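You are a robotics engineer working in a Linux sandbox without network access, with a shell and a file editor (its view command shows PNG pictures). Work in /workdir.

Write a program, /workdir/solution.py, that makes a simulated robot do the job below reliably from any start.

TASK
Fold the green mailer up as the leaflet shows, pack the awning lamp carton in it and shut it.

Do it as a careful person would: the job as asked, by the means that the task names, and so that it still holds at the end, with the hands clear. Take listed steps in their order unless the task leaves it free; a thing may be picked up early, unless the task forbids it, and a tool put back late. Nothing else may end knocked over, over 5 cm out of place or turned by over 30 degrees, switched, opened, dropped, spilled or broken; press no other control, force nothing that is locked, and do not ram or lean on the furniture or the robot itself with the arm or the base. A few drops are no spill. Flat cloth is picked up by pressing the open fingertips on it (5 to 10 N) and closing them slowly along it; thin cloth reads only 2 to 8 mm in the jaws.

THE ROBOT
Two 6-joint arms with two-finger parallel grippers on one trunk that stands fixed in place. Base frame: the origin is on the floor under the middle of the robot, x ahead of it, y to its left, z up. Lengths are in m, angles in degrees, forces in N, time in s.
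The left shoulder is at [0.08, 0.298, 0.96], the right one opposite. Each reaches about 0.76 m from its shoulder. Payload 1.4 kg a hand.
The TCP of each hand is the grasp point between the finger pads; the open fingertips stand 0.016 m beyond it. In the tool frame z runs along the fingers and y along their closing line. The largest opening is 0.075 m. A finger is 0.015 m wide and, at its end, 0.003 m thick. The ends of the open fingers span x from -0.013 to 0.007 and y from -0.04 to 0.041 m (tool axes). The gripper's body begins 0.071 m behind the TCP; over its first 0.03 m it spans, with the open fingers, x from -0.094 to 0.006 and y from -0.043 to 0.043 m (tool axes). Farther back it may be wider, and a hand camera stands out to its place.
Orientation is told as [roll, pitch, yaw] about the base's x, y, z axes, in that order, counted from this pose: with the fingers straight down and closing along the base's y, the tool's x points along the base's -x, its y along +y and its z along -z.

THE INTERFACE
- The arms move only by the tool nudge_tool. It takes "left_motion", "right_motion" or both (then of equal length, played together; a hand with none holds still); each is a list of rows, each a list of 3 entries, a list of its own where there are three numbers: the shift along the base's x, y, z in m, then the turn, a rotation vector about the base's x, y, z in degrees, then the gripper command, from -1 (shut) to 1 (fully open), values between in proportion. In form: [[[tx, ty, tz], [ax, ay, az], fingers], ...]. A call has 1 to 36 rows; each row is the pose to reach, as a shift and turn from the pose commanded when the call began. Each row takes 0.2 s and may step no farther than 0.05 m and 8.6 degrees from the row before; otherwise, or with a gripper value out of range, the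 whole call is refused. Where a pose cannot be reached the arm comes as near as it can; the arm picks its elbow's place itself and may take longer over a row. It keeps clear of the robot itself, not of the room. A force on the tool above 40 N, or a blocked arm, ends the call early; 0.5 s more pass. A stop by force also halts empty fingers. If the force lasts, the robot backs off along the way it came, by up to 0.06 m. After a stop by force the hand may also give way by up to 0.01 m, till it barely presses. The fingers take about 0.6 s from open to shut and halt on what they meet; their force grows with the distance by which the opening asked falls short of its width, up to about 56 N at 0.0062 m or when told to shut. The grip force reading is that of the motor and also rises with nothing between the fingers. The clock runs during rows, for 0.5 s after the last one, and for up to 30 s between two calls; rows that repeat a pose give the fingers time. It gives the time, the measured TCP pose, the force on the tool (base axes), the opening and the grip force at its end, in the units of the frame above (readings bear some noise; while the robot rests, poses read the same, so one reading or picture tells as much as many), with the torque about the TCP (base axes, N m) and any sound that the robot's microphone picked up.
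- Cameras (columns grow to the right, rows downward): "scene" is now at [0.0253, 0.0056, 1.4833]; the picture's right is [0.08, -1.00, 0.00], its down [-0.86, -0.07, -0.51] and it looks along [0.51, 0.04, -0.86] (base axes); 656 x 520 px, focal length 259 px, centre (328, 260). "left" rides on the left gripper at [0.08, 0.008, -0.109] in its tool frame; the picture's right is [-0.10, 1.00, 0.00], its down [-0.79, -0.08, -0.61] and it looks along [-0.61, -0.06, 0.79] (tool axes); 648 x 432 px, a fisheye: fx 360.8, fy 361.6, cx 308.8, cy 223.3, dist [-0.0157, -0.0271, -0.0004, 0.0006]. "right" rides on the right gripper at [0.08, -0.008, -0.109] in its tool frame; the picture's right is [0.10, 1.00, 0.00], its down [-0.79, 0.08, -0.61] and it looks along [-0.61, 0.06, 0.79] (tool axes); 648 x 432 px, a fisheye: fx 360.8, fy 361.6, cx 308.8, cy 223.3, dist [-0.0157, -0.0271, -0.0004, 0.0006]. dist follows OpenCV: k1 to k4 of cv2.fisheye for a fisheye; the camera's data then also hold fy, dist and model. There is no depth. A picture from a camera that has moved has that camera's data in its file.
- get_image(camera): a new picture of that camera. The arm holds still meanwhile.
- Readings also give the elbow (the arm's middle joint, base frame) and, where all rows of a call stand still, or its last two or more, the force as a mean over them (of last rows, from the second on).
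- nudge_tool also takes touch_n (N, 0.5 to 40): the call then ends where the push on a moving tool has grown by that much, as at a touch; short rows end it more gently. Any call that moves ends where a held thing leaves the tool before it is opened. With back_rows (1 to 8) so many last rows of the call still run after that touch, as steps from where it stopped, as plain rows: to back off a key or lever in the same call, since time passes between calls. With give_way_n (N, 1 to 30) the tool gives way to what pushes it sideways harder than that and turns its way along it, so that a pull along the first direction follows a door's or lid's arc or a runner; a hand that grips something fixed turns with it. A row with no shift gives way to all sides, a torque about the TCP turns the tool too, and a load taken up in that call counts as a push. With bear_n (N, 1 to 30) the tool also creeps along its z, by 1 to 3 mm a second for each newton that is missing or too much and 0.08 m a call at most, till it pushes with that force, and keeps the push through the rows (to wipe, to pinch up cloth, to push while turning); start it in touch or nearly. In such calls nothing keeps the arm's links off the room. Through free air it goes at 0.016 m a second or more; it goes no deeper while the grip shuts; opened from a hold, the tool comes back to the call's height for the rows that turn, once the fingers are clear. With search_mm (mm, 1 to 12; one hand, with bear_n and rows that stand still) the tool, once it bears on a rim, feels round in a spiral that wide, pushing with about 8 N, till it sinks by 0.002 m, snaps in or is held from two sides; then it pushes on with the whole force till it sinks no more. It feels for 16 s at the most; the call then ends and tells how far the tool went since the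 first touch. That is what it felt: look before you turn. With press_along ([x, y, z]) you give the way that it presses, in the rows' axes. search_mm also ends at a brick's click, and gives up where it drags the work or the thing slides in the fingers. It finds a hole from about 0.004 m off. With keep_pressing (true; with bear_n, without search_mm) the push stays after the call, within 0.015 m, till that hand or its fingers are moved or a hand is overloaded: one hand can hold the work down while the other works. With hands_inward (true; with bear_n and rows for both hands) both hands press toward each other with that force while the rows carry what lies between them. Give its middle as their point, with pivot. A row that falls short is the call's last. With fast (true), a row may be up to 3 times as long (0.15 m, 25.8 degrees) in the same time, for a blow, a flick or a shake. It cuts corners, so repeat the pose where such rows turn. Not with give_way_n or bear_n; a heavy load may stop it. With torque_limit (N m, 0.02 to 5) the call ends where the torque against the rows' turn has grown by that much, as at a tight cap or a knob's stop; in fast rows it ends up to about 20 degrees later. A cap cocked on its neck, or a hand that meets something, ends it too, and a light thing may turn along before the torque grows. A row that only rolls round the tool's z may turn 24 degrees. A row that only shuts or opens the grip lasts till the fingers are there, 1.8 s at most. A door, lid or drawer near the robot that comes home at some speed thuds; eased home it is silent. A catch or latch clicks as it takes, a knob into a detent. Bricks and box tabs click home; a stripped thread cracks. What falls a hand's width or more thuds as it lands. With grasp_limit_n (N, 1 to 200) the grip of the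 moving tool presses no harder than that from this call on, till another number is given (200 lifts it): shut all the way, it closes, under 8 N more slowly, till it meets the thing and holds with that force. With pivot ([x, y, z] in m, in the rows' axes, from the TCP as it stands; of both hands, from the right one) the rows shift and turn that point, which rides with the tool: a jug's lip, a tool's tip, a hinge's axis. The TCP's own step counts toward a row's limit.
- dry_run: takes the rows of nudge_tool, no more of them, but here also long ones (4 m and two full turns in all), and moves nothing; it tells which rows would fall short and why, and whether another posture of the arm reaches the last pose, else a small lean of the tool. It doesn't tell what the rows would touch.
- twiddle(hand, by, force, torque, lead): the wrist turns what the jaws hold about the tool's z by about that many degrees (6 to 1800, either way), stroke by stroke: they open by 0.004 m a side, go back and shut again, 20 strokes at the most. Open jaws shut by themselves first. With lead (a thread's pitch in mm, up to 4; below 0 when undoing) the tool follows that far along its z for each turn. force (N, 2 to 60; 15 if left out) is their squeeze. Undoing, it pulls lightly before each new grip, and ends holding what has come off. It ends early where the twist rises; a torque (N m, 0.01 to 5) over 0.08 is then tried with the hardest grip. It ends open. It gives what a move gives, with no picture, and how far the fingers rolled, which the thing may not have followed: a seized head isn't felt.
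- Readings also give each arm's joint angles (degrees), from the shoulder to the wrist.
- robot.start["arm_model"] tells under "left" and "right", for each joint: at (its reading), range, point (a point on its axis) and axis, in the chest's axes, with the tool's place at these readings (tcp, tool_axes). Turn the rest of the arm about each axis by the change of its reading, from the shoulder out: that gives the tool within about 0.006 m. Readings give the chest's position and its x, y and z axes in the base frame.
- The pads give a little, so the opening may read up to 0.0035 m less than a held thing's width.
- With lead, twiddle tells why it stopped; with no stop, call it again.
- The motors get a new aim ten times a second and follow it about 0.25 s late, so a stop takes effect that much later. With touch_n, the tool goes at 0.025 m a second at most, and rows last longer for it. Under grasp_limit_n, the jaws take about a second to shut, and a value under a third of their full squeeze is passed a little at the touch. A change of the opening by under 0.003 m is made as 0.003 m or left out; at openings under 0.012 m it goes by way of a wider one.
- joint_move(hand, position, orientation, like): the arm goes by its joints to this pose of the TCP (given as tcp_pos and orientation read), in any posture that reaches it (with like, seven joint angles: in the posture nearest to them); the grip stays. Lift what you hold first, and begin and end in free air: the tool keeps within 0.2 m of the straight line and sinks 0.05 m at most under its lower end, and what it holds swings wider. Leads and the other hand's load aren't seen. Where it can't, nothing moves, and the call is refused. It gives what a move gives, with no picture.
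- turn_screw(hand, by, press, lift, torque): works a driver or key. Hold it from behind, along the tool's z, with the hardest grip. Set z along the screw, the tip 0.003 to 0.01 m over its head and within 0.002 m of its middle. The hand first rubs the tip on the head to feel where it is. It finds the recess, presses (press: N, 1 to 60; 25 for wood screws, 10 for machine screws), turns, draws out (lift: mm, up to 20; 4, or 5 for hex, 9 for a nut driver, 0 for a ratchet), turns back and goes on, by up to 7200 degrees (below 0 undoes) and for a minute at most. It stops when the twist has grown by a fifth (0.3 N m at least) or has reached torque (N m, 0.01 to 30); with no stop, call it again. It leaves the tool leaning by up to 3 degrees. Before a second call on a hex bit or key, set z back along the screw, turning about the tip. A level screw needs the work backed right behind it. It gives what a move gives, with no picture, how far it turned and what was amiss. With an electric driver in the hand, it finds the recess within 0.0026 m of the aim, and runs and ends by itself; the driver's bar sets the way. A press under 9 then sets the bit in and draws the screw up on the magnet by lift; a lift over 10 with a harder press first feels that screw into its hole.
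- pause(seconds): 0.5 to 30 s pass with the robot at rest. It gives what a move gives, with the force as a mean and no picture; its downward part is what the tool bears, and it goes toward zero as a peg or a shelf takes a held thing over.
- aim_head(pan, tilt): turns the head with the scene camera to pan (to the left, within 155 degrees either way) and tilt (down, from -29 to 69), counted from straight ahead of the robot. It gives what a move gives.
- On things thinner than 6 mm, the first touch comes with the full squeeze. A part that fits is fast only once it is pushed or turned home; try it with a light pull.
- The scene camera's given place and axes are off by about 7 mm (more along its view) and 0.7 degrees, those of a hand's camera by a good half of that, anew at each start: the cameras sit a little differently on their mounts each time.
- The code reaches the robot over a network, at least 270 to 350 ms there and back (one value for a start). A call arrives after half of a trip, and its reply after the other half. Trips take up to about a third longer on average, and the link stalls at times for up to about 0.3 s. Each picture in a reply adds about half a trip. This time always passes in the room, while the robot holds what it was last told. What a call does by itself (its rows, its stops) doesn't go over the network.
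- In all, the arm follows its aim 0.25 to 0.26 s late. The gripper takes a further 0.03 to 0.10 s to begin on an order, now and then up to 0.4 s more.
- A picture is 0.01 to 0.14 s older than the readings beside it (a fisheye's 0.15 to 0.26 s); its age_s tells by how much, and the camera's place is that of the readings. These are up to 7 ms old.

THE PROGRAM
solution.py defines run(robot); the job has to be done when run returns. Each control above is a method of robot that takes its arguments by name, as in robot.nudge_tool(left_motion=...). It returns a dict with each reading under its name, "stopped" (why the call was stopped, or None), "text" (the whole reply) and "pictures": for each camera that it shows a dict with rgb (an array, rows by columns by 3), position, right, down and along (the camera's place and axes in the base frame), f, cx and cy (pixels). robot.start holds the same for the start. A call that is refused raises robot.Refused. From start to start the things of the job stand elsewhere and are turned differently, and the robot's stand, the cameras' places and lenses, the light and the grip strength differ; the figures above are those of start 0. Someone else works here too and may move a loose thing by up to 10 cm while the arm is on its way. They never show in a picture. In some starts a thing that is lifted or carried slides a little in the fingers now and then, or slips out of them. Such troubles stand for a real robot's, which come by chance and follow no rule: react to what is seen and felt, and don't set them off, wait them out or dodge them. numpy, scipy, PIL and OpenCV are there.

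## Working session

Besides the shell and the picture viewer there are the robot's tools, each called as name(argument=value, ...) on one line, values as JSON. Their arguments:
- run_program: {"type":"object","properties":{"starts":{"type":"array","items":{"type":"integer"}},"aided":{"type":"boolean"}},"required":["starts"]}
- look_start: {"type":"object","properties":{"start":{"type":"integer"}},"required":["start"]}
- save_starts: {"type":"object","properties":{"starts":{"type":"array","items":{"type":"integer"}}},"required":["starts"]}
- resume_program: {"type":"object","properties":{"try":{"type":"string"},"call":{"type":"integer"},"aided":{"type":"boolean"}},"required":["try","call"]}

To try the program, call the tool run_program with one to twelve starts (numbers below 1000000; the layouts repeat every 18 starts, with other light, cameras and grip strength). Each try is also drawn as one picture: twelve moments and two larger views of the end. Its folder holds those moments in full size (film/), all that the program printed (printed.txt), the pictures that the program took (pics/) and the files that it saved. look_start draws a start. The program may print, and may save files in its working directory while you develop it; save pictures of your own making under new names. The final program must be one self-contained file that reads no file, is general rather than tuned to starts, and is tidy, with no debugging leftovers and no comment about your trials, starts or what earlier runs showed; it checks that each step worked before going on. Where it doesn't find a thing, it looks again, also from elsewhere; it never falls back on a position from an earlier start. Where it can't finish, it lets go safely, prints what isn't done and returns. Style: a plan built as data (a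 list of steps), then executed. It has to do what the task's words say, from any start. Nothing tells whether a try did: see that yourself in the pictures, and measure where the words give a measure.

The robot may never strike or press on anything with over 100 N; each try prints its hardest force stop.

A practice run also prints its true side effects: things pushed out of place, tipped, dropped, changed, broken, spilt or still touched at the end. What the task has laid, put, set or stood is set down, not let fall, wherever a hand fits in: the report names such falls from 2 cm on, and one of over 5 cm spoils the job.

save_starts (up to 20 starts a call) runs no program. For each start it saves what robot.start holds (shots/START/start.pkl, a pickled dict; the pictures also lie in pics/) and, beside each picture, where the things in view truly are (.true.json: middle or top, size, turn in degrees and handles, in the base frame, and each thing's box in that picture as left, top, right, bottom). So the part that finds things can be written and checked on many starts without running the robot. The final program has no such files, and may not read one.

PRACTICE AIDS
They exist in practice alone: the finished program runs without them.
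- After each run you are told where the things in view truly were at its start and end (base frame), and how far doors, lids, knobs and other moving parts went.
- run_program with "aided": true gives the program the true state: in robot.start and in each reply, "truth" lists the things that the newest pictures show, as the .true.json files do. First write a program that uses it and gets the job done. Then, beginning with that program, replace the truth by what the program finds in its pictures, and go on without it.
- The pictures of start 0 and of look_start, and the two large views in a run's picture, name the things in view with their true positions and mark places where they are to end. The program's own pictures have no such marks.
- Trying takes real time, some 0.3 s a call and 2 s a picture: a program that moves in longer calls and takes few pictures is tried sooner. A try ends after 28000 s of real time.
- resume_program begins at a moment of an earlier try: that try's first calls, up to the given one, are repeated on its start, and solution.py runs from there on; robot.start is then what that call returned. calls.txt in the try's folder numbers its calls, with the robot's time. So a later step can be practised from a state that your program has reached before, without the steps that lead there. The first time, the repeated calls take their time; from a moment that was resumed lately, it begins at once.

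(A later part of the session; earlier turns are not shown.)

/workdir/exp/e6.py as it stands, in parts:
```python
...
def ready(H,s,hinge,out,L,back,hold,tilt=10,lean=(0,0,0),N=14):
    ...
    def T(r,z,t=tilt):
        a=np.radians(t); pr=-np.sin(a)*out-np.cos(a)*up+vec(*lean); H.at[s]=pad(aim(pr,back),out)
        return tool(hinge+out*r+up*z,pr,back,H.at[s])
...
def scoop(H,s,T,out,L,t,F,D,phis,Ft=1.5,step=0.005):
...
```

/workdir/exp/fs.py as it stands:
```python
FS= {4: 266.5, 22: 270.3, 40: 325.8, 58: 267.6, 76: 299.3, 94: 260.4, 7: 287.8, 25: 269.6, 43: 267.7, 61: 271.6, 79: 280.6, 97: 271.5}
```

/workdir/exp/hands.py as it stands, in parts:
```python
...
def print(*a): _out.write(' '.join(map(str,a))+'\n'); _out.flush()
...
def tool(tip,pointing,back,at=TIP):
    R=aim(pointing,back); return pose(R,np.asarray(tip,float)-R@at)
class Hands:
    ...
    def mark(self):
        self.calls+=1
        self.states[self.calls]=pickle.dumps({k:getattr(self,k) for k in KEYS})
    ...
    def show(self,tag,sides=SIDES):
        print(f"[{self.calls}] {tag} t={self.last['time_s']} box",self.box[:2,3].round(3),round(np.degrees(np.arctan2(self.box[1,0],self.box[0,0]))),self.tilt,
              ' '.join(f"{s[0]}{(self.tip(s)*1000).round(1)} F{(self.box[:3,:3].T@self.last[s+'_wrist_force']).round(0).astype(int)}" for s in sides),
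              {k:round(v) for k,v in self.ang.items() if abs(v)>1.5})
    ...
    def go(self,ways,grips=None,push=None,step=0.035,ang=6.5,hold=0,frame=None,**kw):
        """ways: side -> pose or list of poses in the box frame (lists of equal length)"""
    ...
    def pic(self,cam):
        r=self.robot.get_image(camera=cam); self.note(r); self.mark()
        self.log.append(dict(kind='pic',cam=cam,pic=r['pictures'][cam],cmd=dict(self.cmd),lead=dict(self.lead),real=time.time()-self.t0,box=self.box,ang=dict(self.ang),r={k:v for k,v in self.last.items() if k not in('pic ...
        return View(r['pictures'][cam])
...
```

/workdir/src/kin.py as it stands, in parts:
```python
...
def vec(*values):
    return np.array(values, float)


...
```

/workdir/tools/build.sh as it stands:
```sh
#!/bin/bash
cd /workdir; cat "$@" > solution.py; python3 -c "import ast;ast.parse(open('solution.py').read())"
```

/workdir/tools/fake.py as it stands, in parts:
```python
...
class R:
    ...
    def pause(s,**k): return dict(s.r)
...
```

```bash
cd /workdir; cat src/kin.py; cat src/model.py; cat src/cam.py
```

```text
import time

import cv2
import numpy as np
from scipy import ndimage
from scipy.optimize import least_squares
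from scipy.spatial.transform import Rotation

SIDES = ("left", "right")
MIRROR = {"left": -1.0, "right": 1.0}
DOWN = np.diag([-1.0, 1.0, -1.0])
WRIST_TO_TCP = np.array([0.044, 0.0, 0.1663])
UPPER_ARM, FOREARM, FOREARM_BEND, WRIST_LINK = 0.264, np.hypot(0.245, 0.06), np.arctan2(0.06, 0.245), 0.074
JOINT_LOW = np.radians([-148, -88, -88, -178, -88, -118])
JOINT_HIGH = np.radians([148, 118, 85, -2, 88, 118])


def vec(*values):
    return np.array(values, float)


def unit(v):
    return np.asarray(v, float) / np.linalg.norm(v)


def rx(a):
    c, s = np.cos(a), np.sin(a)
    return np.array([[1, 0, 0], [0, c, -s], [0, s, c]])


def ry(a):
    c, s = np.cos(a), np.sin(a)
    return np.array([[c, 0, s], [0, 1, 0], [-s, 0, c]])


def rz(a):
    c, s = np.cos(a), np.sin(a)
    return np.array([[c, -s, 0], [s, c, 0], [0, 0, 1]])


def turn(rotvec):
    return cv2.Rodrigues(np.asarray(rotvec, float))[0]


def rotvec(R):
    return Rotation.from_matrix(R).as_rotvec()


def pose(R=np.eye(3), p=(0, 0, 0)):
    T = np.eye(4)
    T[:3, :3], T[:3, 3] = R, p
    return T


def inverse(T):
    return pose(T[:3, :3].T, -T[:3, :3].T @ T[:3, 3])


def apply(T, points):
    return np.asarray(points, float) @ T[:3, :3].T + T[:3, 3]


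def blend(A, B, t):
    return pose(turn(t * rotvec(B[:3, :3] @ A[:3, :3].T)) @ A[:3, :3], (1 - t) * A[:3, 3] + t * B[:3, 3])


def gap(A, B):
    """Distance and angle between two poses."""
    return np.linalg.norm(A[:3, 3] - B[:3, 3]), np.linalg.norm(rotvec(B[:3, :3] @ A[:3, :3].T))


def arm_base(side):
    return vec(0.06, -0.3 * MIRROR[side], 0.96)


def chain(side, q):
    """Tool pose, and a point on and the direction of each joint's axis."""
    R0 = rz(q[0])
    R1, R2, R3 = R0 @ ry(q[1]), R0 @ ry(q[1] + q[2]), R0 @ ry(q[1] + q[2] + q[3])
    R4 = R3 @ rx(-q[4])
    R5 = R4 @ rz(-q[5]) @ DOWN
    shoulder = arm_base(side) + 0.02 * R0[:, 0]
    elbow = shoulder + UPPER_ARM * R1[:, 2]
    wrist = elbow + R2 @ vec(0.245, 0, 0.06)
    centre = wrist - WRIST_LINK * R3[:, 2]
    points = np.array([arm_base(side), shoulder, elbow, wrist, centre, centre])
    axes = np.array([R0[:, 2], R0[:, 1], R0[:, 1], R0[:, 1], -R3[:, 0], -R4[:, 2]])
    return pose(R5, centre + R5 @ WRIST_TO_TCP), points, axes


def forward(side, q):
    return chain(side, q)[0]


def jacobian(side, q):
    T, points, axes = chain(side, q)
    return np.vstack([np.cross(axes, T[:3, 3] - points).T, axes.T])


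def solve(side, T):
    """Joint angles for a tool pose, and the room (rad) left to the nearest limit; below 0: out of reach."""
    centre = T[:3, 3] - T[:3, :3] @ WRIST_TO_TCP - arm_base(side)
    yaw = np.arctan2(centre[1], centre[0])
    M = rz(-yaw) @ T[:3, :3] @ DOWN
    pitch = np.arctan2(M[0, 2], M[2, 2])
    swing = np.arcsin(np.clip(M[1, 2], -1, 1))
    roll = -np.arctan2(M[1, 0], M[1, 1])
    r = np.hypot(centre[0], centre[1]) - 0.02 + WRIST_LINK * np.sin(pitch)
    h = centre[2] + WRIST_LINK * np.cos(pitch)
    c = (r * r + h * h - UPPER_ARM ** 2 - FOREARM ** 2) / (2 * UPPER_ARM * FOREARM)
    bend = np.arccos(np.clip(c, -1, 1))
    shoulder = np.arctan2(r, h) - np.arctan2(FOREARM * np.sin(bend), UPPER_ARM + FOREARM * np.cos(bend))
    elbow = bend - np.pi / 2 + FOREARM_BEND
    q = vec(yaw, shoulder, elbow, pitch - shoulder - elbow, swing, roll)
    room = min((q - JOINT_LOW).min(), (JOINT_HIGH - q).min(), bend - 0.25 if c < 1 else 0.75 - c)
    return q, room


def read_pose(reply, side):
    R = Rotation.from_euler("xyz", reply[side + "_orientation"], degrees=True).as_matrix() @ DOWN
    return pose(R, reply[side + "_tcp_pos"])


def read_joints(reply, side):
    a, s = np.radians(reply[side + "_joint angles"]), MIRROR[side]
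    return vec(s * a[0], a[1], a[3] - np.pi / 2, a[4] - np.pi / 2, s * (a[5] - np.pi / 2), s * a[6])


def aim(pointing, back):
    """Tool axes: z along `pointing`, x (the camera's side) as near to `back` as can be."""
    z = unit(pointing)
    x = unit(np.asarray(back, float) - np.dot(back, z) * z)
    return np.column_stack([x, np.cross(z, x), z])


# The mailer's frame: origin on the table under the middle of its floor, u to the right, v toward the lid, z up.
CARD = 0.003
HALF_U, HALF_V, WALL = 0.1083, 0.0665, 0.063
EAR_U, WING_U, TOP_U, INNER_U, END_U = 0.105, 0.0965, 0.1713, 0.1782, 0.2392
LID_V, FLAP_V, END_V = 0.1294, 0.2591, 0.3153


def both_halves(points):
    return points + [(-u, v) for u, v in points[::-1]]


def make_panels():
    """name: (parent, point on the crease, direction of the crease, outline in the flat blank)"""
    panels = {
        "floor": (None, (0, 0), (1, 0), both_halves([(HALF_U, -HALF_V), (HALF_U, HALF_V)])),
        "front": ("floor", (0, -HALF_V), (-1, 0), both_halves(
            [(0.003, -0.119), (0.008, -0.1225), (0.0108, -LID_V), (EAR_U, -LID_V), (EAR_U, -HALF_V)])),
        "back": ("floor", (0, HALF_V), (1, 0), both_halves([(EAR_U, HALF_V), (EAR_U, LID_V)])),
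        "lid": ("back", (0, LID_V), (1, 0), both_halves([(WING_U, LID_V), (WING_U, FLAP_V)])),
        "flap": ("lid", (0, FLAP_V), (1, 0), both_halves(
            [(0.0925, FLAP_V), (0.0918, 0.299), (0.0888, 0.3065), (0.083, 0.3122), (0.075, END_V)])),
    }
    ear = [(EAR_U, 0.0695), (0.162, 0.0695), (0.1674, 0.0745), (0.1674, 0.1118), (0.145, 0.1243), (EAR_U, 0.1272)]
    wing = [(WING_U, 0.133), (0.106, 0.1343), (0.1175, 0.1408), (0.131, 0.155), (0.141, 0.170), (0.1507, 0.188),
            (0.1507, 0.233), (WING_U, 0.2527)]
    for side, s in MIRROR.items():
        def add(name, parent, crease, outline):
            panels[f"{side} {name}"] = (parent, (s * crease, 0), (0, -s), [(s * u, v) for u, v in outline])
        add("front ear", "front", EAR_U, [(u, -v) for u, v in ear])
        add("back ear", "back", EAR_U, ear)
        add("outer", "floor", HALF_U, [(HALF_U, -HALF_V), (TOP_U, -HALF_V), (TOP_U, HALF_V), (HALF_U, HALF_V)])
        add("top", f"{side} outer", TOP_U, [(TOP_U, -0.0635), (INNER_U, -0.0635), (INNER_U, 0.0635), (TOP_U, 0.0635)])
        add("inner", f"{side} top", INNER_U, [(INNER_U, -0.0632), (END_U, -0.0602), (END_U, 0.0602), (INNER_U, 0.0632)])
        add("wing", "lid", WING_U, wing)
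    return panels


PANELS = make_panels()


def fold(angles):
    """Where each panel of the flat blank gets to, for crease angles in degrees."""
    placed = {"floor": np.eye(4)}
    for name, (parent, point, axis, _) in PANELS.items():
        if parent:
            R, pivot = turn(vec(*axis, 0) * np.radians(angles.get(name, 0.0))), vec(*point, CARD / 2)
            placed[name] = placed[parent] @ pose(R, pivot - R @ pivot)
    return placed


def trace_outline(outline, step=0.005):
    """Points along an outline with the outward direction at each, and the closed outline in short pieces."""
    corners = np.array(outline, float)
    following = np.roll(corners, -1, 0)
    sense = np.sign(np.sum(corners[:, 0] * following[:, 1] - corners[:, 1] * following[:, 0]))
    points, outward, ring = [], [], []
    for a, b in zip(corners, following):
        n, d = max(1, round(np.linalg.norm(b - a) / step)), unit(b - a)
        points += [a + (b - a) * (i + 0.5) / n for i in range(n)]
        outward += [sense * vec(d[1], -d[0])] * n
        ring += [a + (b - a) * i / n for i in range(0, n, 3)]
    return [np.column_stack([x, np.full(len(x), z)]) for x, z in ((points, CARD / 2), (outward, 0), (ring, CARD / 2))]


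OUTLINES = {name: trace_outline(panel[3]) for name, panel in PANELS.items()}


class View:
    """A picture with its lens; `T` is the camera's pose as the robot reads it."""

    def __init__(self, picture):
        self.rgb = np.asarray(picture["rgb"])
        axes = np.column_stack([picture["right"], picture["down"], picture["along"]])
        self.T = pose(Rotation.from_matrix(axes).as_matrix(), picture["position"])
        self.focal = vec(picture["f"], picture.get("fy", picture["f"]))
        self.centre = vec(picture["cx"], picture["cy"])
        self.dist = np.asarray(picture["dist"]) if picture.get("model") == "fisheye" else None

    def bend(self, angle):
        a2 = angle * angle
        return angle * (1 + a2 * (self.dist[0] + a2 * (self.dist[1] + a2 * (self.dist[2] + a2 * self.dist[3]))))

    def pixels(self, points):
        """Pixels of points that are given in the camera's own frame."""
        if self.dist is None:
            return points[..., :2] / np.maximum(points[..., 2:], 1e-3) * self.focal + self.centre
        r = np.maximum(np.linalg.norm(points[..., :2], axis=-1, keepdims=True), 1e-9)
        angle = np.minimum(np.arctan2(r, points[..., 2:]), 1.45)
        return points[..., :2] / r * self.bend(angle) * self.focal + self.centre

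    def rays(self, pixels):
        """Directions, in the camera's own frame, in which pixels look."""
        xy = (np.asarray(pixels, float) - self.centre) / self.focal
        if self.dist is None:
            d = np.concatenate([xy, np.ones_like(xy[..., :1])], -1)
            return d / np.linalg.norm(d, axis=-1, keepdims=True)
        r = np.maximum(np.linalg.norm(xy, axis=-1, keepdims=True), 1e-9)
        grid = np.linspace(0, 1.45, 300)
        angle = np.interp(r, self.bend(grid), grid)
        return np.concatenate([xy / r * np.sin(angle), np.cos(angle)], -1)
```

```bash
cd /workdir; cat exp/hands.py; cat exp/e6.py; cat tools/bx.sh; cat exp/fs.py
```

```text
import pickle
np.set_printoptions(precision=4, suppress=True, linewidth=170)
FRICTION=np.radians([0.4,0.88,0.95,1.05,0.95,1.0])
STIFF=vec(75,75,75,13,13,10)
KEYS=('cmd','want','lead','dq','grip','ang','box','calls','push','at','mount','tilt')
_out=open('log.txt','w')
def print(*a): _out.write(' '.join(map(str,a))+'\n'); _out.flush()
TIP=vec(0,0,0.016)
GRID=[vec(0,0,0,a,b,c)*np.pi/180 for a in sorted(np.arange(-7.5,7.6,1.5),key=abs) for b in sorted(np.arange(-7.5,7.6,1.5),key=abs) for c in (0,-4,4)]
SHORT={'front wall':'front','back wall':'back','lid':'lid','tuck flap':'flap'}
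for _s in SIDES:
    SHORT.update({_s+' front ear':_s+' front ear',_s+' back ear':_s+' back ear',_s+' outer wall':_s+' outer',_s+' wall top':_s+' top',_s+' inner wall':_s+' inner',_s+' lid wing':_s+' wing'})
def tool(tip,pointing,back,at=TIP):
    R=aim(pointing,back); return pose(R,np.asarray(tip,float)-R@at)
class Hands:
    def __init__(self, robot, state=None):
        self.robot=robot; self.last=robot.start; self.log=[]; self.t0=time.time()
        self.cmd={s:read_pose(robot.start,s) for s in SIDES}
        self.want={s:solve(s,self.cmd[s])[0] for s in SIDES}
        self.lead={s:np.zeros(6) for s in SIDES}
        self.dq={s:np.zeros(6) for s in SIDES}
        self.grip={s:1.0 for s in SIDES}; self.ang={}; self.box=None; self.calls=0
        self.push={s:np.zeros(3) for s in SIDES}; self.at={s:TIP for s in SIDES}
        if state: self.__dict__.update(pickle.loads(state))
        else: self.mount={s:fit_mount(View(robot.start['pictures'][s]),s,0.075)[0] for s in SIDES}
        self.note(robot.start); self.states={}
    def note(self,r):
        for t in r.get('truth') or []:
            n=t['name'][13:]
            if t['name']=='green mailer': self.box=pose(rz(np.radians(t['yaw'])),[t['centre'][0],t['centre'][1],0.74]); self.tilt=(t['tilt'],t['centre'][2])
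            elif n in SHORT: self.ang[SHORT[n]]=t['now']
            elif 'carton' in t['name']: self.carton=t
    def mark(self):
        self.calls+=1
        self.states[self.calls]=pickle.dumps({k:getattr(self,k) for k in KEYS})
    def true(self,s): return forward(s,solve(s,read_pose(self.last,s))[0]+self.dq[s])
    def wanted(self,s): return inverse(self.box)@forward(s,self.want[s]+self.dq[s])
    def tip(self,s): return apply(inverse(self.box)@self.true(s),self.at[s])
    def show(self,tag,sides=SIDES):
        print(f"[{self.calls}] {tag} t={self.last['time_s']} box",self.box[:2,3].round(3),round(np.degrees(np.arctan2(self.box[1,0],self.box[0,0]))),self.tilt,
              ' '.join(f"{s[0]}{(self.tip(s)*1000).round(1)} F{(self.box[:3,:3].T@self.last[s+'_wrist_force']).round(0).astype(int)}" for s in sides),
              {k:round(v) for k,v in self.ang.items() if abs(v)>1.5})
    def play(self,qs,grips=None,push=None,**kw):
        P={}
        for s,Q in qs.items():
            P[s]=[self.cmd[s]]; F0=self.push[s]; F1=self.box[:3,:3]@np.array(push[s],float) if s in (push or {}) else F0
            for i,q in enumerate(Q):
                self.lead[s]=np.clip(self.lead[s]+(q-self.want[s])/np.radians(0.25),-1,1); self.want[s]=q
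                J=jacobian(s,q); lever=forward(s,q)[:3,:3]@self.at[s]; F=F0+(F1-F0)*min(1,(i+1)/min(len(Q),3))
                P[s].append(forward(s,np.clip(q+FRICTION*self.lead[s]+J.T@np.r_[F,np.cross(lever,F)]/STIFF,JOINT_LOW,JOINT_HIGH)))
            self.push[s]=F1
        rows={s:[] for s in qs}
        for i in range(len(Q)):
            n=max(int(max(d/0.048,np.degrees(a)/8.3))+1 for d,a in (gap(P[s][i],P[s][i+1]) for s in qs))
            for s in qs: rows[s]+=[blend(P[s][i],P[s][i+1],(k+1)/n) for k in range(n)]
        for k in range(0,len(rows[s]),36):
            args={}
            for s in qs:
                C=self.cmd[s]; g=self.grip[s]=(grips or {}).get(s,self.grip[s])
                args[s+'_motion']=[[(T[:3,3]-C[:3,3]).tolist(),np.degrees(rotvec(T[:3,:3]@C[:3,:3].T)).tolist(),float(g)] for T in rows[s][k:k+36]]
                self.cmd[s]=rows[s][k:k+36][-1]
            r=self.robot.nudge_tool(**args,**kw); self.last=r; self.note(r); self.mark()
            if r['stopped']:
                for o in SIDES: self.cmd[o]=read_pose(r,o); self.push[o]=np.zeros(3); self.lead[o]=np.zeros(6); self.want[o]=solve(o,self.cmd[o])[0]
            extra=[l for l in r['text'].split('\n') if not l.startswith(('left_','right_','chest','head','time_s','stops so far','left joints','right joints'))]
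            if extra: print('TEXT',extra)
            self.log.append(dict(kind='move',qs=qs,cmd=dict(self.cmd),lead=dict(self.lead),real=time.time()-self.t0,r={k:v for k,v in r.items() if k not in('pictures',)}))
        return r
    def go(self,ways,grips=None,push=None,step=0.035,ang=6.5,hold=0,frame=None,**kw):
        """ways: side -> pose or list of poses in the box frame (lists of equal length)"""
        F=self.box if frame is None else frame
        ways={s:[F@T for T in (w if isinstance(w,list) else [w])] for s,w in ways.items()}
        at={s:forward(s,self.want[s]+self.dq[s]) for s in ways}; qs={s:[] for s in ways}
        for k in range(len(next(iter(ways.values())))):
            n=1
            for s in ways:
                d,a=gap(at[s],ways[s][k]); n=max(n,int(np.ceil(d/step)),int(np.ceil(np.degrees(a)/ang)))
            for s in ways:
                for i in range(n):
                    q,room=solve(s,blend(at[s],ways[s][k],(i+1)/n))
                    if room<0 and i==n-1: print('NO ROOM',s,np.degrees(q).round(0),room)
                    qs[s].append(np.clip(q-self.dq[s],JOINT_LOW,JOINT_HIGH))
                at[s]=ways[s][k]
        for s in qs: qs[s]+=[qs[s][-1]]*hold
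        return self.play(qs,grips,push,**kw)
    def pic(self,cam):
        r=self.robot.get_image(camera=cam); self.note(r); self.mark()
        self.log.append(dict(kind='pic',cam=cam,pic=r['pictures'][cam],cmd=dict(self.cmd),lead=dict(self.lead),real=time.time()-self.t0,box=self.box,ang=dict(self.ang),r={k:v for k,v in self.last.items() if k not in('pictures','truth')}))
        return View(r['pictures'][cam])
    def locate(self,s,first=False):
        V=self.pic(s); Tr=read_pose(self.last,s); q=solve(s,Tr)[0]; M=self.mount[s]
        dq0=self.dq[s]; C0=inverse(forward(s,q+dq0)@M)@self.box
        x0=np.zeros(6)
        if first:
            k=best_overlap(V,[nudged(x)@C0 for x in GRID],fold(self.ang))
            F=Fit([(V,lambda x:nudged(x)@C0)],lambda x:self.ang,[0.015]*3+[0.07]*3,GRID[k],reaches=(24,16,10,6))
            x0=solve(s,self.box@inverse(nudged(F.x)@C0)@inverse(M))[0]-q-dq0
        F=Fit([(V,lambda x:inverse(forward(s,q+dq0+x)@M)@self.box)],lambda x:self.ang,np.radians([1,1,1,2,2,2])*(3 if first else 1),x0,reaches=(20,12,6,3))
        before=self.tip(s)
        if F.count>30: self.dq[s]=dq0+F.x
        print('locate',s,F.count,round(F.rms,2),np.degrees(self.dq[s]).round(1),'tip moved',((self.tip(s)-before)*1000).round(1))
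        self.states[self.calls]=pickle.dumps({k:getattr(self,k) for k in KEYS})
    def save(self):
        pickle.dump(dict(log=self.log,states=self.states),open('log.pkl','wb')); print('real',time.time()-self.t0)
def pad(R,outward,opening=0.075):
    """inner end edge of the finger that lies toward `outward`"""
    return vec(0,np.sign(R[:,1]@np.array(outward,float))*opening/2,0.0155)
def run(robot):
    H=Hands(robot,globals().get('STATE'))
    try: main(H)
    except Exception:
        import traceback; print(traceback.format_exc())
    H.save()
up=vec(0,0,1)
def ready(H,s,hinge,out,L,back,hold,tilt=10,lean=(0,0,0),N=14):
    hinge=vec(*hinge); out=vec(*out); o='left' if s=='right' else 'right'
    def T(r,z,t=tilt):
        a=np.radians(t); pr=-np.sin(a)*out-np.cos(a)*up+vec(*lean); H.at[s]=pad(aim(pr,back),out)
        return tool(hinge+out*r+up*z,pr,back,H.at[s])
    H.go({s:T(L+0.01,0.08),o:pose(hold[:3,:3],hold[:3,3]+[0,0,0.08])},{o:1,s:1})
    H.locate(s,True); H.locate(o,True)
    H.go({s:T(L+0.008,0.02),o:hold},step=0.02)
    H.go({o:hold},push={o:(0,0,-N)},hold=2)
    H.locate(s); H.show('low')
    return T,out
def scoop(H,s,T,out,L,t,F,D,phis,Ft=1.5,step=0.005):
    H.go({s:[T(L+0.007,0.012,t),T(L+0.005,0.004,t)]},push={s:(0,0,0)},step=0.015)
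    H.go({s:T(L+0.004,0,t)},push={s:(0,0,-2)},step=0.005)
    H.go({s:T(L,0,t)},push={s:-F*out-2*up},step=0.002); H.show(f'in t={t} F={F} D={D}',[s])
    if D: H.go({s:T(L,0,t)},push={s:-F*out-D*up},hold=2); H.show('press',[s])
    at=0
    for phi in phis:
        p=np.radians(phi); H.go({s:[T(L*np.cos(a),L*np.sin(a),t) for a in np.linspace(at,p,4)[1:]]},push={s:-F*(out*np.cos(p)+up*np.sin(p))+Ft*(up*np.cos(p)-out*np.sin(p))},step=step); H.show(f'phi {phi}',[s]); at=p
    return L*np.sin(p)
def bends(H,s,T,L,z,name,phis,r=0.05):
    P=lambda phi,r=r: T(r*np.cos(np.radians(phi)),r*np.sin(np.radians(phi))+0.001,25)
    H.go({s:[T(L+0.015,z),T(L+0.015,0.01,25)]},push={s:(0,0,0)},step=0.015); H.show('off',[s])
    at=H.ang[name]-25
    H.go({s:[T(L+0.012,0.001,25)]},step=0.005); H.go({s:P(0)},step=0.005); H.show('under',[s]); H.pic(s); at=0
    for phi in phis:
        H.go({s:[P(a) for a in np.linspace(at,phi,6)[1:]]},step=0.012); H.show(f'push {phi}',[s])
        at=phi-50; H.go({s:[P(a) for a in np.linspace(phi,at,3)[1:]]},step=0.015); H.show('release',[s])
    H.go({s:P(at)},hold=20); H.show('later',[s]); H.pic(s); H.pic('scene')

def main(H):
    f=H.robot.start['pictures']['scene']['f']; v=min(FS,key=lambda k:abs(FS[k]-f)); print('variant',v)
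    hold=lambda u,v: tool([u,v,0.003],(-0.46,0.33,-0.8),(0.46,-0.33,0),vec(0.006,0,0.016))
    H.at['right']=vec(0.006,0,0.016)
    if v in (7,25,43):
        L=0.0624; T,out=ready(H,'left',(-0.105,0.093,0),(-1,0,0),L,(0,-1,0),hold(0.02,0.085),N=12)
        z=scoop(H,'left',T,out,L,*{7:(10,5,0),25:(10,7,10),43:(5,7,0)}[v],{7:(20,40),25:(15,30,45),43:(35,)}[v],Ft=2.5,step=0.008)
        bends(H,'left',T,L,z,'left back ear',{7:(45,90,135),25:(60,110,150),43:(75,100,120)}[v])
tools/build.sh src/kin.py src/cam.py src/model.py src/fit.py src/mount.py exp/hands.py exp/fs.py "$@"
FS= {4: 266.5, 22: 270.3, 40: 325.8, 58: 267.6, 76: 299.3, 94: 260.4, 7: 287.8, 25: 269.6, 43: 267.7, 61: 271.6, 79: 280.6, 97: 271.5}
```

```bash
cd /workdir; cat src/fit.py; cat src/mount.py; cat tools/dev.py tools/build.sh tools/fake.py tools/lg.sh; ls shots/4 shots/4/pics; cat shots/4/pics/*scene.true.json | head -120
```

```text
def sample(image, pixels):
    shape = pixels.shape[:-1]
    flat = pixels.reshape(-1, 2).astype(np.float32)
    flat = np.pad(flat, ((0, -len(flat) % 256), (0, 0))).reshape(-1, 256, 2)
    values = cv2.remap(image, flat[..., 0], flat[..., 1], cv2.INTER_LINEAR, borderValue=0)
    return values.reshape(-1, *image.shape[2:])[:int(np.prod(shape))].reshape(*shape, *image.shape[2:])


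class Colours:
    """What each pixel of a picture shows: green card, the table's wood, or anything bright enough to be background."""

    def __init__(self, rgb):
        r, g, b = cv2.split(cv2.GaussianBlur(rgb.astype(np.float32), (0, 0), 0.7))
        over_red, over_blue = (g - r) / (g + r + 12), (g - b) / (g + b + 12)
        self.tint = g - r
        self.green = ((over_red > 0.09) & (over_blue > 0.05) & (over_blue > 0.3 * over_red) & (g > 22)).astype(np.float32)
        self.wood = ((over_red < -0.025) & (over_blue > 0.07) & (r > 70)).astype(np.float32)
        self.clear = np.maximum(self.wood, (over_red < 0.06) & (g > 100))


def silhouette(view, C, placed, names=PANELS):
    """Mask of the mailer as a camera sees it; C takes the mailer's frame to the camera's."""
    mask = np.zeros(view.rgb.shape[:2], np.uint8)
    for name in names:
        ring = apply(C @ placed[name], OUTLINES[name][2])
        if ring[:, 2].max() > 0:
            outline = np.round(np.clip(view.pixels(ring), -3000, 3000) * 8).astype(np.int32)
            cv2.fillPoly(mask, [outline], 1, shift=3)
    return mask.astype(np.float32)


def rim_points(view, C, placed, skip=()):
    """Points of the panels' rims that lie on the silhouette: (panel, point in the flat blank, outward in the picture)."""
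    mask, found = silhouette(view, C, placed), []
    for name, (points, outward, _) in OUTLINES.items():
        if name in skip:
            continue
        T = C @ placed[name]
        sight = inverse(T)[:3, 3] - points
        upper = (sight[:, 2] > 0) ^ (np.sum(sight * outward, 1) > 0)
        points = points + np.outer(np.where(upper, 0.5, -0.5), vec(0, 0, CARD))
        local = apply(T, points)
        at = view.pixels(local)
        along = view.pixels(apply(T, points + 0.001 * np.cross(outward, vec(0, 0, 1)))) - at
        normal = along[:, ::-1] * (1, -1) / (np.linalg.norm(along, axis=1, keepdims=True) + 1e-9)
        normal *= np.sign(np.sum(normal * (view.pixels(apply(T, points + 0.001 * outward)) - at), 1))[:, None]
        seen = (local[:, 2] > 0.25 * np.linalg.norm(local, axis=1)) & (np.linalg.norm(along, axis=1) > 0.1)
        seen &= np.all((at > 3) & (at < np.array(mask.shape[::-1]) - 4), 1)
        for distance in (2.5, 4.5, 7):
            seen &= sample(mask, at + distance * normal) < 0.3
        if seen.any():
            found.append((name, points[seen], normal[seen]))
    return found


def find_edges(colours, at, normal, reach):
    """How far along each normal the card really ends against the background; NaN where that is not seen."""
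    steps = np.arange(-reach - 4, reach + 4.5, 1.0)
    lines = at[:, None] + steps[:, None] * normal[:, None]
    green, clear, tint = (sample(m, lines) for m in (colours.green, colours.clear, colours.tint))
    fall = tint[:, 3:-5] - tint[:, 5:-3]
    valid = (green[:, 1:-7] > 0.5) & (clear[:, 7:-1] > 0.5) & (clear[:, 8:] > 0.5)
    padded = np.pad(fall, ((0, 0), (1, 1)), mode="edge")
    valid &= (fall >= padded[:, :-2]) & (fall >= padded[:, 2:]) & (fall > 6)
    score = np.where(valid, np.minimum(fall, 25) - np.abs(steps[4:-4]) * 12 / reach, -1e3)
    k, rows = score.argmax(1), np.arange(len(at))
    a, b, c = padded[rows, k], padded[rows, k + 1], padded[rows, k + 2]
    offset = steps[4:-4][k] + np.clip(0.5 * (a - c) / np.minimum(a - 2 * b + c, -1e-3), -0.5, 0.5)
    return np.where(valid.any(1), offset, np.nan)


class Fit:
    """Fits parameters, each of spread `sigma` about 0, so that the model's silhouette lies on the card's edges.
    `scenes` lists (view, function of the parameters giving mailer-to-camera); `shape` gives the crease angles."""

    def __init__(self, scenes, shape, sigma, start=None, reaches=(24, 12, 6, 3), skip=()):
        sigma = np.asarray(sigma, float)
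        x = np.zeros(len(sigma)) if start is None else np.array(start, float)
        for view, _ in scenes:
            view.colours = getattr(view, "colours", None) or Colours(view.rgb)
        self.count, self.rms, information = 0, np.inf, np.eye(len(x))
        for reach in reaches:
            placed = fold(shape(x))
            rims = [rim_points(view, camera(x), placed, skip) for view, camera in scenes]
            if not any(rims):
                break

            def project(y):
                moved = fold(shape(y))
                return [view.pixels(apply(camera(y), np.vstack([apply(moved[n], p) for n, p, _ in rim])))
                        for (view, camera), rim in zip(scenes, rims) if rim]

            at, normals = project(x), [np.vstack([r[2] for r in rim]) for rim in rims if rim]
            seen = [view for (view, _), rim in zip(scenes, rims) if rim]
            offset = np.concatenate([find_edges(v.colours, a, n, reach) for v, a, n in zip(seen, at, normals)])
            at, normal, good = np.vstack(at), np.vstack(normals), np.isfinite(offset)
            J = np.column_stack([np.sum((np.vstack(project(x + 1e-3 * d)) - at) * normal, 1) / 1e-3
                                 for d in np.diag(sigma)])[good]
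            offset, step = offset[good], np.zeros(len(x))
            for width in np.geomspace(reach, max(0.6, reach / 8), 6):
                weight = 1 / (1 + ((offset - J @ step) / width) ** 2) ** 2 / (4 * max(1.0, reach / 6) ** 2)
                information = J.T @ (J * weight[:, None]) + np.eye(len(x))
                step = np.linalg.solve(information, J.T @ (weight * offset) - x / sigma)
            x = x + step * sigma
            miss = np.abs(offset - J @ step)
            self.count, self.rms = int((miss < 1.5).sum()), np.sqrt(np.mean(np.minimum(miss, 1.5) ** 2)) if len(miss) else np.inf
        self.x, self.covariance = x, np.linalg.inv(information) * np.outer(sigma, sigma)


def nudged(x, pivot=(0, 0, 0)):
    """A small motion: x[:3] shifts, x[3:6] turns about the pivot."""
    R = turn(x[3:6])
    return pose(R, np.asarray(pivot) - R @ pivot + x[:3])


def best_overlap(view, cameras, placed):
    """Which of several mailer-to-camera poses puts the card on green and its surroundings on wood."""
    view.colours = getattr(view, "colours", None) or Colours(view.rgb)
    rim = rim_points(view, cameras[0], placed)
    if not rim:
        return 0
    points = np.vstack([apply(placed[n], p) for n, p, _ in rim])[::2]
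    normal = np.vstack([r[2] for r in rim])[::2]
    sign = cv2.GaussianBlur(view.colours.green - view.colours.wood, (0, 0), 3)
    at = view.pixels(np.array([apply(C, points) for C in cameras]))
    return int(np.argmax((sample(sign, at - 7 * normal) - sample(sign, at + 7 * normal)).sum(1)))


# A finger's outline as its hand's camera sees it: (x, outward from the pad's face, z) in the tool frame.
FINGER_OUTLINE = np.array([(0.006, 0.025, -0.055), (0.006, 0.0073, -0.0111), (0.006, 0.0025, 0.0159),
                           (0.006, -0.0004, 0.0147), (-0.0076, 0.0002, 0.016), (-0.043, 0.0008, -0.031)])


def nominal_mount(side):
    s = MIRROR[side]
    axes = np.column_stack([(0.0975 * s, 0.995, 0), (-0.7865, 0.077 * s, -0.613), (-0.61, 0.0595 * s, 0.79)])
    return pose(Rotation.from_matrix(axes).as_matrix(), (0.08, -0.0078 * s, -0.1096))


def finger_rim(opening, outline=FINGER_OUTLINE, counts=(10, 12, 4, 5, 20)):
    """Points on both fingers' outlines, with a neighbour farther along each and the side on which the finger lies."""
    starts = np.vstack([np.linspace(a, b, 2 * n + 1)[1::2] for a, b, n in zip(outline, outline[1:], counts)])
    ends = starts + 1e-4 * np.repeat([unit(d) for d in np.diff(outline, axis=0)], counts, axis=0)
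    both = [np.vstack([(p + (0, opening / 2, 0)) * (1, s, 1) for s in (1, -1)]) for p in (starts, ends)]
    return both[0], both[1], np.repeat([1, -1], len(starts))


def fit_mount(view, side, opening):
    """The camera's true pose on its hand, from where it sees the open fingers; also how many edge points agree."""
    light = np.log(cv2.GaussianBlur(view.rgb.astype(np.float32).max(2), (0, 0), 0.8) + 25)
    points, onward, sense = finger_rim(opening)
    sigma = vec(0.004, 0.004, 0.004, 0.007, 0.007, 0.007)

    def project(x, p=points):
        return view.pixels(apply(inverse(nominal_mount(side) @ nudged(x)), p))

    along = project(np.zeros(6), onward) - project(np.zeros(6))
    normal = along[:, ::-1] * (1, -1) * -sense[:, None] / np.linalg.norm(along, axis=1, keepdims=True)
    across = np.arange(-0.012, 0.0121, 0.0015)
    trials = [vec(a, b, c, 0, 0, 0) for a in across for b in across for c in across[::2]]
    at = np.array([project(x) for x in trials])
    x = trials[np.argmax(np.minimum(sample(light, at + 4 * normal) - sample(light, at - 4 * normal), 0.4).sum(1))]
    for reach in (8, 4, 3):
        at, steps = project(x), np.arange(-reach - 1, reach + 1.1, 0.25)
        profile = np.exp(sample(light, at[:, None] + steps[:, None] * normal[:, None]))
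        rise = profile[:, 8:] - profile[:, :-8]
        offset, good = steps[4:-4][rise.argmax(1)], rise.max(1) > 10
        J = np.column_stack([np.sum((project(x + 1e-3 * d) - at) * normal, 1) / 1e-3 for d in np.diag(sigma)])
        step = np.zeros(6)
        for width in (reach, 2, 1, 1):
            weight = good / (1 + ((offset - J @ step) / width) ** 2) ** 2
            step = np.linalg.solve(J.T @ (J * weight[:, None]) + np.eye(6), J.T @ (weight * offset) - x / sigma)
        x = x + step * sigma
    fit_mount.debug = (x, np.where(good, offset - J @ step, np.nan), normal)
    return nominal_mount(side) @ nudged(x), int(np.sum(good & (np.abs(offset - J @ step) < 1)))
import pickle,json,sys,os,glob
sys.path.insert(0,'/workdir/tools')
from mont import montage
from PIL import Image, ImageDraw
for f in ['kin','cam','model','fit','mount']: exec(open(f'/workdir/src/{f}.py').read())
np.set_printoptions(precision=4,suppress=True,linewidth=200)
def load(path):
    p=json.load(open(path+'.json')); p['rgb']=np.array(Image.open(path+'.png').convert('RGB')); return View(p)
def truths(i):
    T={}
    for c in ['scene','left','right']:
        for t in json.load(open(f'/workdir/shots/{i}/pics/000_{c}.true.json'))['things']: T[t['name']]=t
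    return T
def truth(i):
    m=truths(i)['green mailer']; return pose(rz(np.radians(m['yaw'])),[m['centre'][0],m['centre'][1],0.74])
def overlay(V,C,angles={},scale=2):
    im=cv2.resize(V.rgb,None,fx=scale,fy=scale,interpolation=cv2.INTER_CUBIC); placed=fold(angles)
    for n in PANELS:
        px=V.pixels(apply(C@placed[n],OUTLINES[n][0]+[0,0,CARD/2]))
        for p in px: 
            if abs(p).max()<2000: cv2.circle(im,tuple(np.round(((p+0.5)*scale-0.5)*8).astype(int).tolist()),6,(255,0,0),-1,cv2.LINE_AA,3)
    return im
GRID=[vec(0,0,0,a,b,c)*np.pi/180 for a in sorted(np.arange(-7.5,7.6,1.5),key=abs) for b in sorted(np.arange(-7.5,7.6,1.5),key=abs) for c in (0,-3,3)]
def handfit(V,B,angles={}):
    C0=inverse(V.T)@B
    cam=lambda x: nudged(x)@C0
    k=best_overlap(V,[cam(x) for x in GRID],fold(angles))
    F=Fit([(V,cam)],lambda x:angles,[0.015]*3+[0.07]*3,GRID[k],reaches=(24,16,10,6,3,3))
    return F,cam(F.x)
#!/bin/bash
cd /workdir; cat "$@" > solution.py; python3 -c "import ast;ast.parse(open('solution.py').read())"
# kinematic stand-in, only to catch program errors before a run
import pickle,sys,json,os
i=sys.argv[1]; src=open('/workdir/solution.py').read(); os.makedirs('/tmp/fk'+i,exist_ok=True); os.chdir('/tmp/fk'+i); G={}; exec(src,G); np=G['np']
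class R:
    class Refused(Exception): pass
    def __init__(s):
        s.start=pickle.load(open(f'/workdir/shots/{i}/start.pkl','rb')); s.start['truth']=json.load(open(f'/workdir/shots/{i}/pics/000_scene.true.json'))['things']; s.r=dict(s.start); s.T={k:G['read_pose'](s.start,k) for k in G['SIDES']}
    def nudge_tool(s,**k):
        for side in G['SIDES']:
            if side+'_motion' in k:
                m=k[side+'_motion'][-1]; T=s.T[side]=G['pose'](G['turn'](np.radians(m[1]))@s.T[side][:3,:3],s.T[side][:3,3]+m[0]); n=len(k[side+'_motion'])
                s.r[side+'_tcp_pos']=T[:3,3]; s.r[side+'_orientation']=G['Rotation'].from_matrix(T[:3,:3]@G['DOWN']).as_euler('xyz',degrees=True)
        s.r['time_s']=round(s.r['time_s']+0.85+0.2*n,1)
        return dict(s.r)
    def pause(s,**k): return dict(s.r)
    def get_image(s,camera): p=dict(s.start['pictures'][camera]); p['rgb']=p['rgb']*0; return dict(pictures={camera:p})
G['run'](R()); print(''.join(l for l in open('log.txt') if l[0]!='[' and not l.startswith('locate'))[-2500:], [l for l in open('log.txt') if l[0]=='['][-1:])
#!/bin/bash
for d in "$@"; do echo "== $d"; sed -e 's/ (0, 0.74[12])//' -e 's/  */ /g' -e 's/\[ /[/g' -e "s/'//g" -e 's/right /R/g' -e 's/left /L/g' $d/log.txt | cut -c1-230; done
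shots/4:
pics
start.pkl

shots/4/pics:
000_left.json
000_left.png
000_left.true.json
000_right.json
000_right.png
000_right.true.json
000_scene.json
000_scene.png
000_scene.true.json
{"time_s": 0.0, "things": [{"name": "green mailer", "centre": [0.422, 0.079, 0.741], "size": [0.216, 0.133, 0.003], "yaw": -110.0, "tilt": 0, "foot_top_z": [0.74, 0.743], "box": [256, 260, 337, 317]}, {"name": "awning lamp carton", "centre": [0.738, -0.245, 0.756], "size": [0.13, 0.052, 0.032], "yaw": -81.0, "tilt": 0, "foot_top_z": [0.74, 0.772], "box": [369, 198, 408, 218]}, {"name": "green mailer inside", "top": [0.426, 0.078, 0.743], "size": [0.172, 0.106], "yaw": -110.0}, {"name": "green mailer front wall", "centre": [0.33, 0.112, 0.741], "moves": "turns", "axis": [0.33, 0.94, 0.0], "pivot": [0.36, 0.101, 0.741], "now": 0.0, "shut_open": [90.0, 0.0], "box": [247, 296, 323, 337]}, {"name": "green mailer left front ear", "centre": [0.376, 0.239, 0.741], "handles": [[0.388, 0.26, 0.741]], "moves": "turns", "axis": [0.94, -0.33, 0.0], "pivot": [0.364, 0.211, 0.741], "now": -0.0, "shut_open": [90.0, 0.0], "box": [231, 294, 256, 314]}, {"name": "green mailer right front ear", "centre": [0.286, -0.016, 0.741], "handles": [[0.282, -0.04, 0.741]], "moves": "turns", "axis": [-0.94, 0.33, 0.0], "pivot": [0.294, 0.013, 0.741], "now": -0.0, "shut_open": [90.0, 0.0], "box": [316, 318, 343, 340]}, {"name": "green mailer left outer wall", "centre": [0.469, 0.211, 0.741], "moves": "turns", "axis": [0.94, -0.33, 0.0], "pivot": [0.459, 0.181, 0.741], "now": 0.0, "shut_open": [90.0, 0.0], "box": [245, 259, 274, 295]}, {"name": "green mailer right outer wall", "centre": [0.376, -0.053, 0.741], "moves": "turns", "axis": [-0.94, 0.33, 0.0], "pivot": [0.386, -0.023, 0.741], "now": 0.0, "shut_open": [90.0, 0.0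], "box": [324, 279, 357, 324]}, {"name": "green mailer left wall top", "centre": [0.481, 0.244, 0.741], "moves": "turns", "axis": [0.94, -0.33, 0.0], "pivot": [0.48, 0.241, 0.741], "now": 0.0, "shut_open": [90.0, 0.0]}, {"name": "green mailer back wall", "centre": [0.515, 0.046, 0.741], "moves": "turns", "axis": [-0.33, -0.94, 0.0], "pivot": [0.485, 0.057, 0.741], "now": -0.0, "shut_open": [90.0, 0.0], "box": [275, 247, 342, 278]}, {"name": "green mailer right wall top", "centre": [0.364, -0.086, 0.741], "moves": "turns", "axis": [-0.94, 0.33, 0.0], "pivot": [0.365, -0.082, 0.741], "now": 0.0, "shut_open": [90.0, 0.0], "box": [345, 285, 358, 324]}, {"name": "green mailer left inner wall", "centre": [0.492, 0.276, 0.741], "handles": [[0.5, 0.298, 0.741]], "moves": "turns", "axis": [0.94, -0.33, 0.0], "pivot": [0.482, 0.247, 0.741], "now": 0.0, "shut_open": [90.0, 0.0]}, {"name": "green mailer left back ear", "centre": [0.559, 0.174, 0.741], "handles": [[0.563, 0.198, 0.741]], "moves": "turns", "axis": [0.94, -0.33, 0.0], "pivot": [0.551, 0.145, 0.741], "now": 0.0, "shut_open": [90.0, 0.0]}, {"name": "green mailer right inner wall", "centre": [0.352, -0.118, 0.741], "handles": [[0.345, -0.14, 0.741]], "moves": "turns", "axis": [-0.94, 0.33, 0.0], "pivot": [0.363, -0.089, 0.741], "now": 0.0, "shut_open": [90.0, 0.0], "box": [347, 286, 378, 329]}, {"name": "green mailer right back ear", "centre": [0.468, -0.08, 0.741], "handles": [[0.456, -0.102, 0.741]], "moves": "turns", "axis": [-0.94, 0.33, 0.0], "pivot": [0.48, -0.053, 0.741], "now": 0.0, "shut_open": [90.0, 0.0], "box": [337, 263, 359, 283]}, {"name": "green mailer lid", "centre": [0.606, 0.014, 0.741], "moves": "turns", "axis": [-0.33, -0.94, 0.0], "pivot": [0.544, 0.036, 0.741], "now": -0.0, "shut_open": [90.0, 0.0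], "box": [285, 219, 351, 262]}]}
```

View /workdir/start0/pics/000_scene.png

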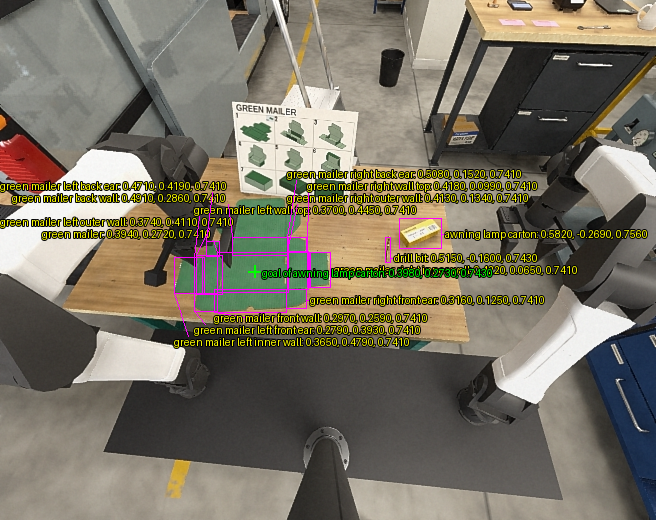

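```bash
cd /workdir; python3 - <<'E'
s=open('exp/e6.py').read()
s=s[:s.index('def main')]
s+='''
def arc(H,s,T,a,b,tag,r=0.05,hold=0,step=0.014):
    P=lambda phi: T(r*np.cos(np.radians(phi)),r*np.sin(np.radians(phi))+0.001,25)
    H.go({s:[P(x) for x in np.linspace(a,b,6)[1:]]},step=step,hold=hold); H.show(f'{tag} {b}',[s])
def under(H,s,T,L,z):
    H.go({s:[T(L+0.015,z),T(L+0.015,0.01,25)]},push={s:(0,0,0)},step=0.015); H.show('off',[s])
    H.go({s:[T(L+0.012,0.001,25),T(0.05,0.001,25)]},step=0.005); H.show('under',[s])
def main(H):
    f=H.robot.start['pictures']['scene']['f']; v=min(FS,key=lambda k:abs(FS[k]-f)); print('variant',v)
    hold=lambda u,v: tool([u,v,0.003],(-0.46,0.33,-0.8),(0.46,-0.33,0),vec(0.006,0,0.016))
    H.at['right']=vec(0.006,0,0.016); s='left'
    if v==7:
        L=0.0624; T,out=ready(H,s,(-0.105,0.093,0),(-1,0,0),L,(0,-1,0),hold(0.02,0.085),N=12)
        z=scoop(H,s,T,out,L,7,7,0,(35,),Ft=2.5,step=0.008); under(H,s,T,L,z)
        arc(H,s,T,0,105,'push'); arc(H,s,T,105,40,'rel')
        for k in range(2): arc(H,s,T,40,105,'push'); arc(H,s,T,105,40,'rel')
        arc(H,s,T,40,105,'push'); H.robot.pause(seconds=15); H.mark(); arc(H,s,T,105,40,'rel after hold')
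        H.go({s:[T(0.05,0.085,25),T(-0.02,0.085,25),T(-0.01,0.045,25)]},step=0.025); H.show('inside',[s])
        for a in (50,25,8):
            arc(H,s,T,100,a,'unfold',r=0.045); arc(H,s,T,a,100,'rel',r=0.045)
    if v in (4,22):
        L=0.0629; T,out=ready(H,s,(-0.06,-0.0665,0),(0,-1,0),L,(-1,0,0),hold(0.08,0.055),N=12)
        z=scoop(H,s,T,out,L,*{4:(7,7,0),22:(5,10,0)}[v],(20,40),Ft={4:3,22:4}[v],step=0.008); under(H,s,T,L,z)
        arc(H,s,T,0,95,'push'); H.pic('scene'); arc(H,s,T,95,40,'rel')
        arc(H,s,T,40,135,'push'); arc(H,s,T,135,160,'push'); arc(H,s,T,160,175,'push'); H.pic(s); arc(H,s,T,175,50,'rel'); H.pic(s)
    if v==25:
        L=0.0542; T,out=ready(H,s,(-0.0965,0.21,0),(-1,0,0),L,(0,-1,0),hold(0.04,0.17),N=12)
        z=scoop(H,s,T,out,L,7,7,0,(35,),Ft=2.5,step=0.008); under(H,s,T,L,z)
        arc(H,s,T,0,95,'push',r=0.045); arc(H,s,T,95,40,'rel',r=0.045)
        arc(H,s,T,40,135,'push',r=0.045); arc(H,s,T,135,165,'push',r=0.045); H.pic(s); arc(H,s,T,165,50,'rel',r=0.045); H.pic(s)
'''
open('exp/e7.py','w').write(s)
E
tools/bx.sh exp/e7.py; for i in 7 4 25; do python3 tools/fake.py $i; done
```

```text
variant 7
real 1.139129638671875
 ['[28] rel 100 t=48.0 box [0.347 0.2  ] -88 (0, 0.741) l[-91.5  93.6  47.8] F[-1  1 -1] {}\n']
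variant 4
real 0.9833271503448486
 ['[21] rel 50 t=32.5 box [0.422 0.079] -110 (0, 0.741) l[-60.1 -99.1  41.6] F[-1 -1  0] {}\n']
NO ROOM right [ 44.  88. -76. -46.  -7. -10.] -0.34763219141609647
NO ROOM right [ 44.  88. -76. -46.  -7. -10.] -0.34763219141609647
NO ROOM left [  5.  84. -76.  -8.   7.   4.] -0.290055603469243
NO ROOM left [  5.  85. -76.  -9.   7.   3.] -0.28322866690085413
NO ROOM left [  5.  86. -76.  -9.   7.   3.] -0.2801972795580825
NO ROOM left [  5.  86. -76.  -9.   7.   3.] -0.27807065892969374
NO ROOM left [  5.  84. -76.  -8.   7.   3.] -0.28484000343942184
NO ROOM left [  4.  83. -76.  -7.   7.   2.] -0.2920218781308652
NO ROOM left [  4.  82. -76.  -6.   7.   2.] -0.299308013040942
NO ROOM left [  7.  82. -76.  -5.  10.   5.] -0.3238230528518733
NO ROOM left [ 12.  85. -76.  -4.  25.  11.] -0.39289358840256794
NO ROOM left [ 12.  86. -76.  -5.  25.  11.] -0.3818002708654693
NO ROOM left [ 10.  86. -76.  -6.  25.   9.] -0.3532275216752432
NO ROOM left [ 10.  85. -76.  -5.  25.   8.] -0.350772774498185
NO ROOM left [  9.  83. -76.  -4.  25.   8.] -0.3513419640416604
NO ROOM left [  8.  82. -76.  -3.  25.   6.] -0.3467728340082883
NO ROOM left [  6.  81. -76.  -3.  25.   5.] -0.3374989969548201
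NO ROOM left [  5.  81. -76.  -4.  25.   3.] -0.3244794542181533
NO ROOM left [  6.  81. -76.  -3.  25.   4.] -0.3324013609790628
NO ROOM left [  7.  81. -76.  -3.  25.   5.] -0.339242758088224
NO ROOM left [  7.  82. -76.  -3.  25.   6.] -0.34475826239615226
NO ROOM left [  8.  82. -76.  -3.  25.   7.] -0.3487553988109511
NO ROOM left [  9.  83. -76.  -4.  25.   7.] -0.351099940658008
NO ROOM left [  8.  82. -76.  -3.  25.   6.] -0.34600571034320415
NO ROOM left [  6.  81. -76.  -3.  25.   5.] -0.3362838004180211
NO ROOM left [  5.  81. -76.  -4.  25.   3.] -0.32294508329773786
NO ROOM left [  3.  82. -76.  -5.  25.   1.] -0.307434043726458
NO ROOM left [  2.  83. -76.  -6.  25.  -0.] -0.2914747789654253
NO ROOM left [  1.  83. -76.  -7.  25.  -1.] -0.28663230604005796
NO ROOM left [  1.  83. -76.  -8.  25.  -1.] -0.28198062756423137
NO ROOM left [  1.  84. -76.  -8.  25.  -1.] -0.2775725766540531
NO ROOM left [  1.  84. -76.  -9.  25.  -1.] -0.27345810126157666
NO ROOM left [  0.  85. -76.  -9.  25.  -2.] -0.2696836499602704
NO ROOM left [  1.  83. -76.  -7.  25.  -1.] -0.2858423186749921
NO ROOM left [  3.  82. -76.  -5.  25.   1.] -0.3048975551941544
NO ROOM left [  5.  81. -76.  -4.  25.   3.] -0.323715428861453
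NO ROOM left [  7.  81. -76.  -3.  25.   5.] -0.339242758088224
NO ROOM left [  8.  82. -76.  -3.  25.   7.] -0.3490383701328883
real 0.9184732437133789
 ['[18] rel 50 t=30.4 box [0.347 0.2  ] -88 (0, 0.741) l[-127.   197.9   30.2] F[ 1 -1  0] {}\n']
```

```bash
cd /workdir; sed -i 's/(0,-1,0),hold(0.04,0.17),N=12)/(0,-1,0),tool([0.04,0.15,0.003],(-0.5,0.5,-0.7),(0.5,-0.5,0),vec(0.006,0,0.016)),N=11,lean=(0,0.45,0))/' exp/e7.py; tools/bx.sh exp/e7.py; python3 tools/fake.py 25 | tail -5
```

```text
variant 25
real 0.82828688621521
 ['[18] rel 50 t=29.4 box [0.347 0.2  ] -88 (0, 0.741) l[-126.6  210.2   32.7] F[ 1 -1  0] {}\n']
```

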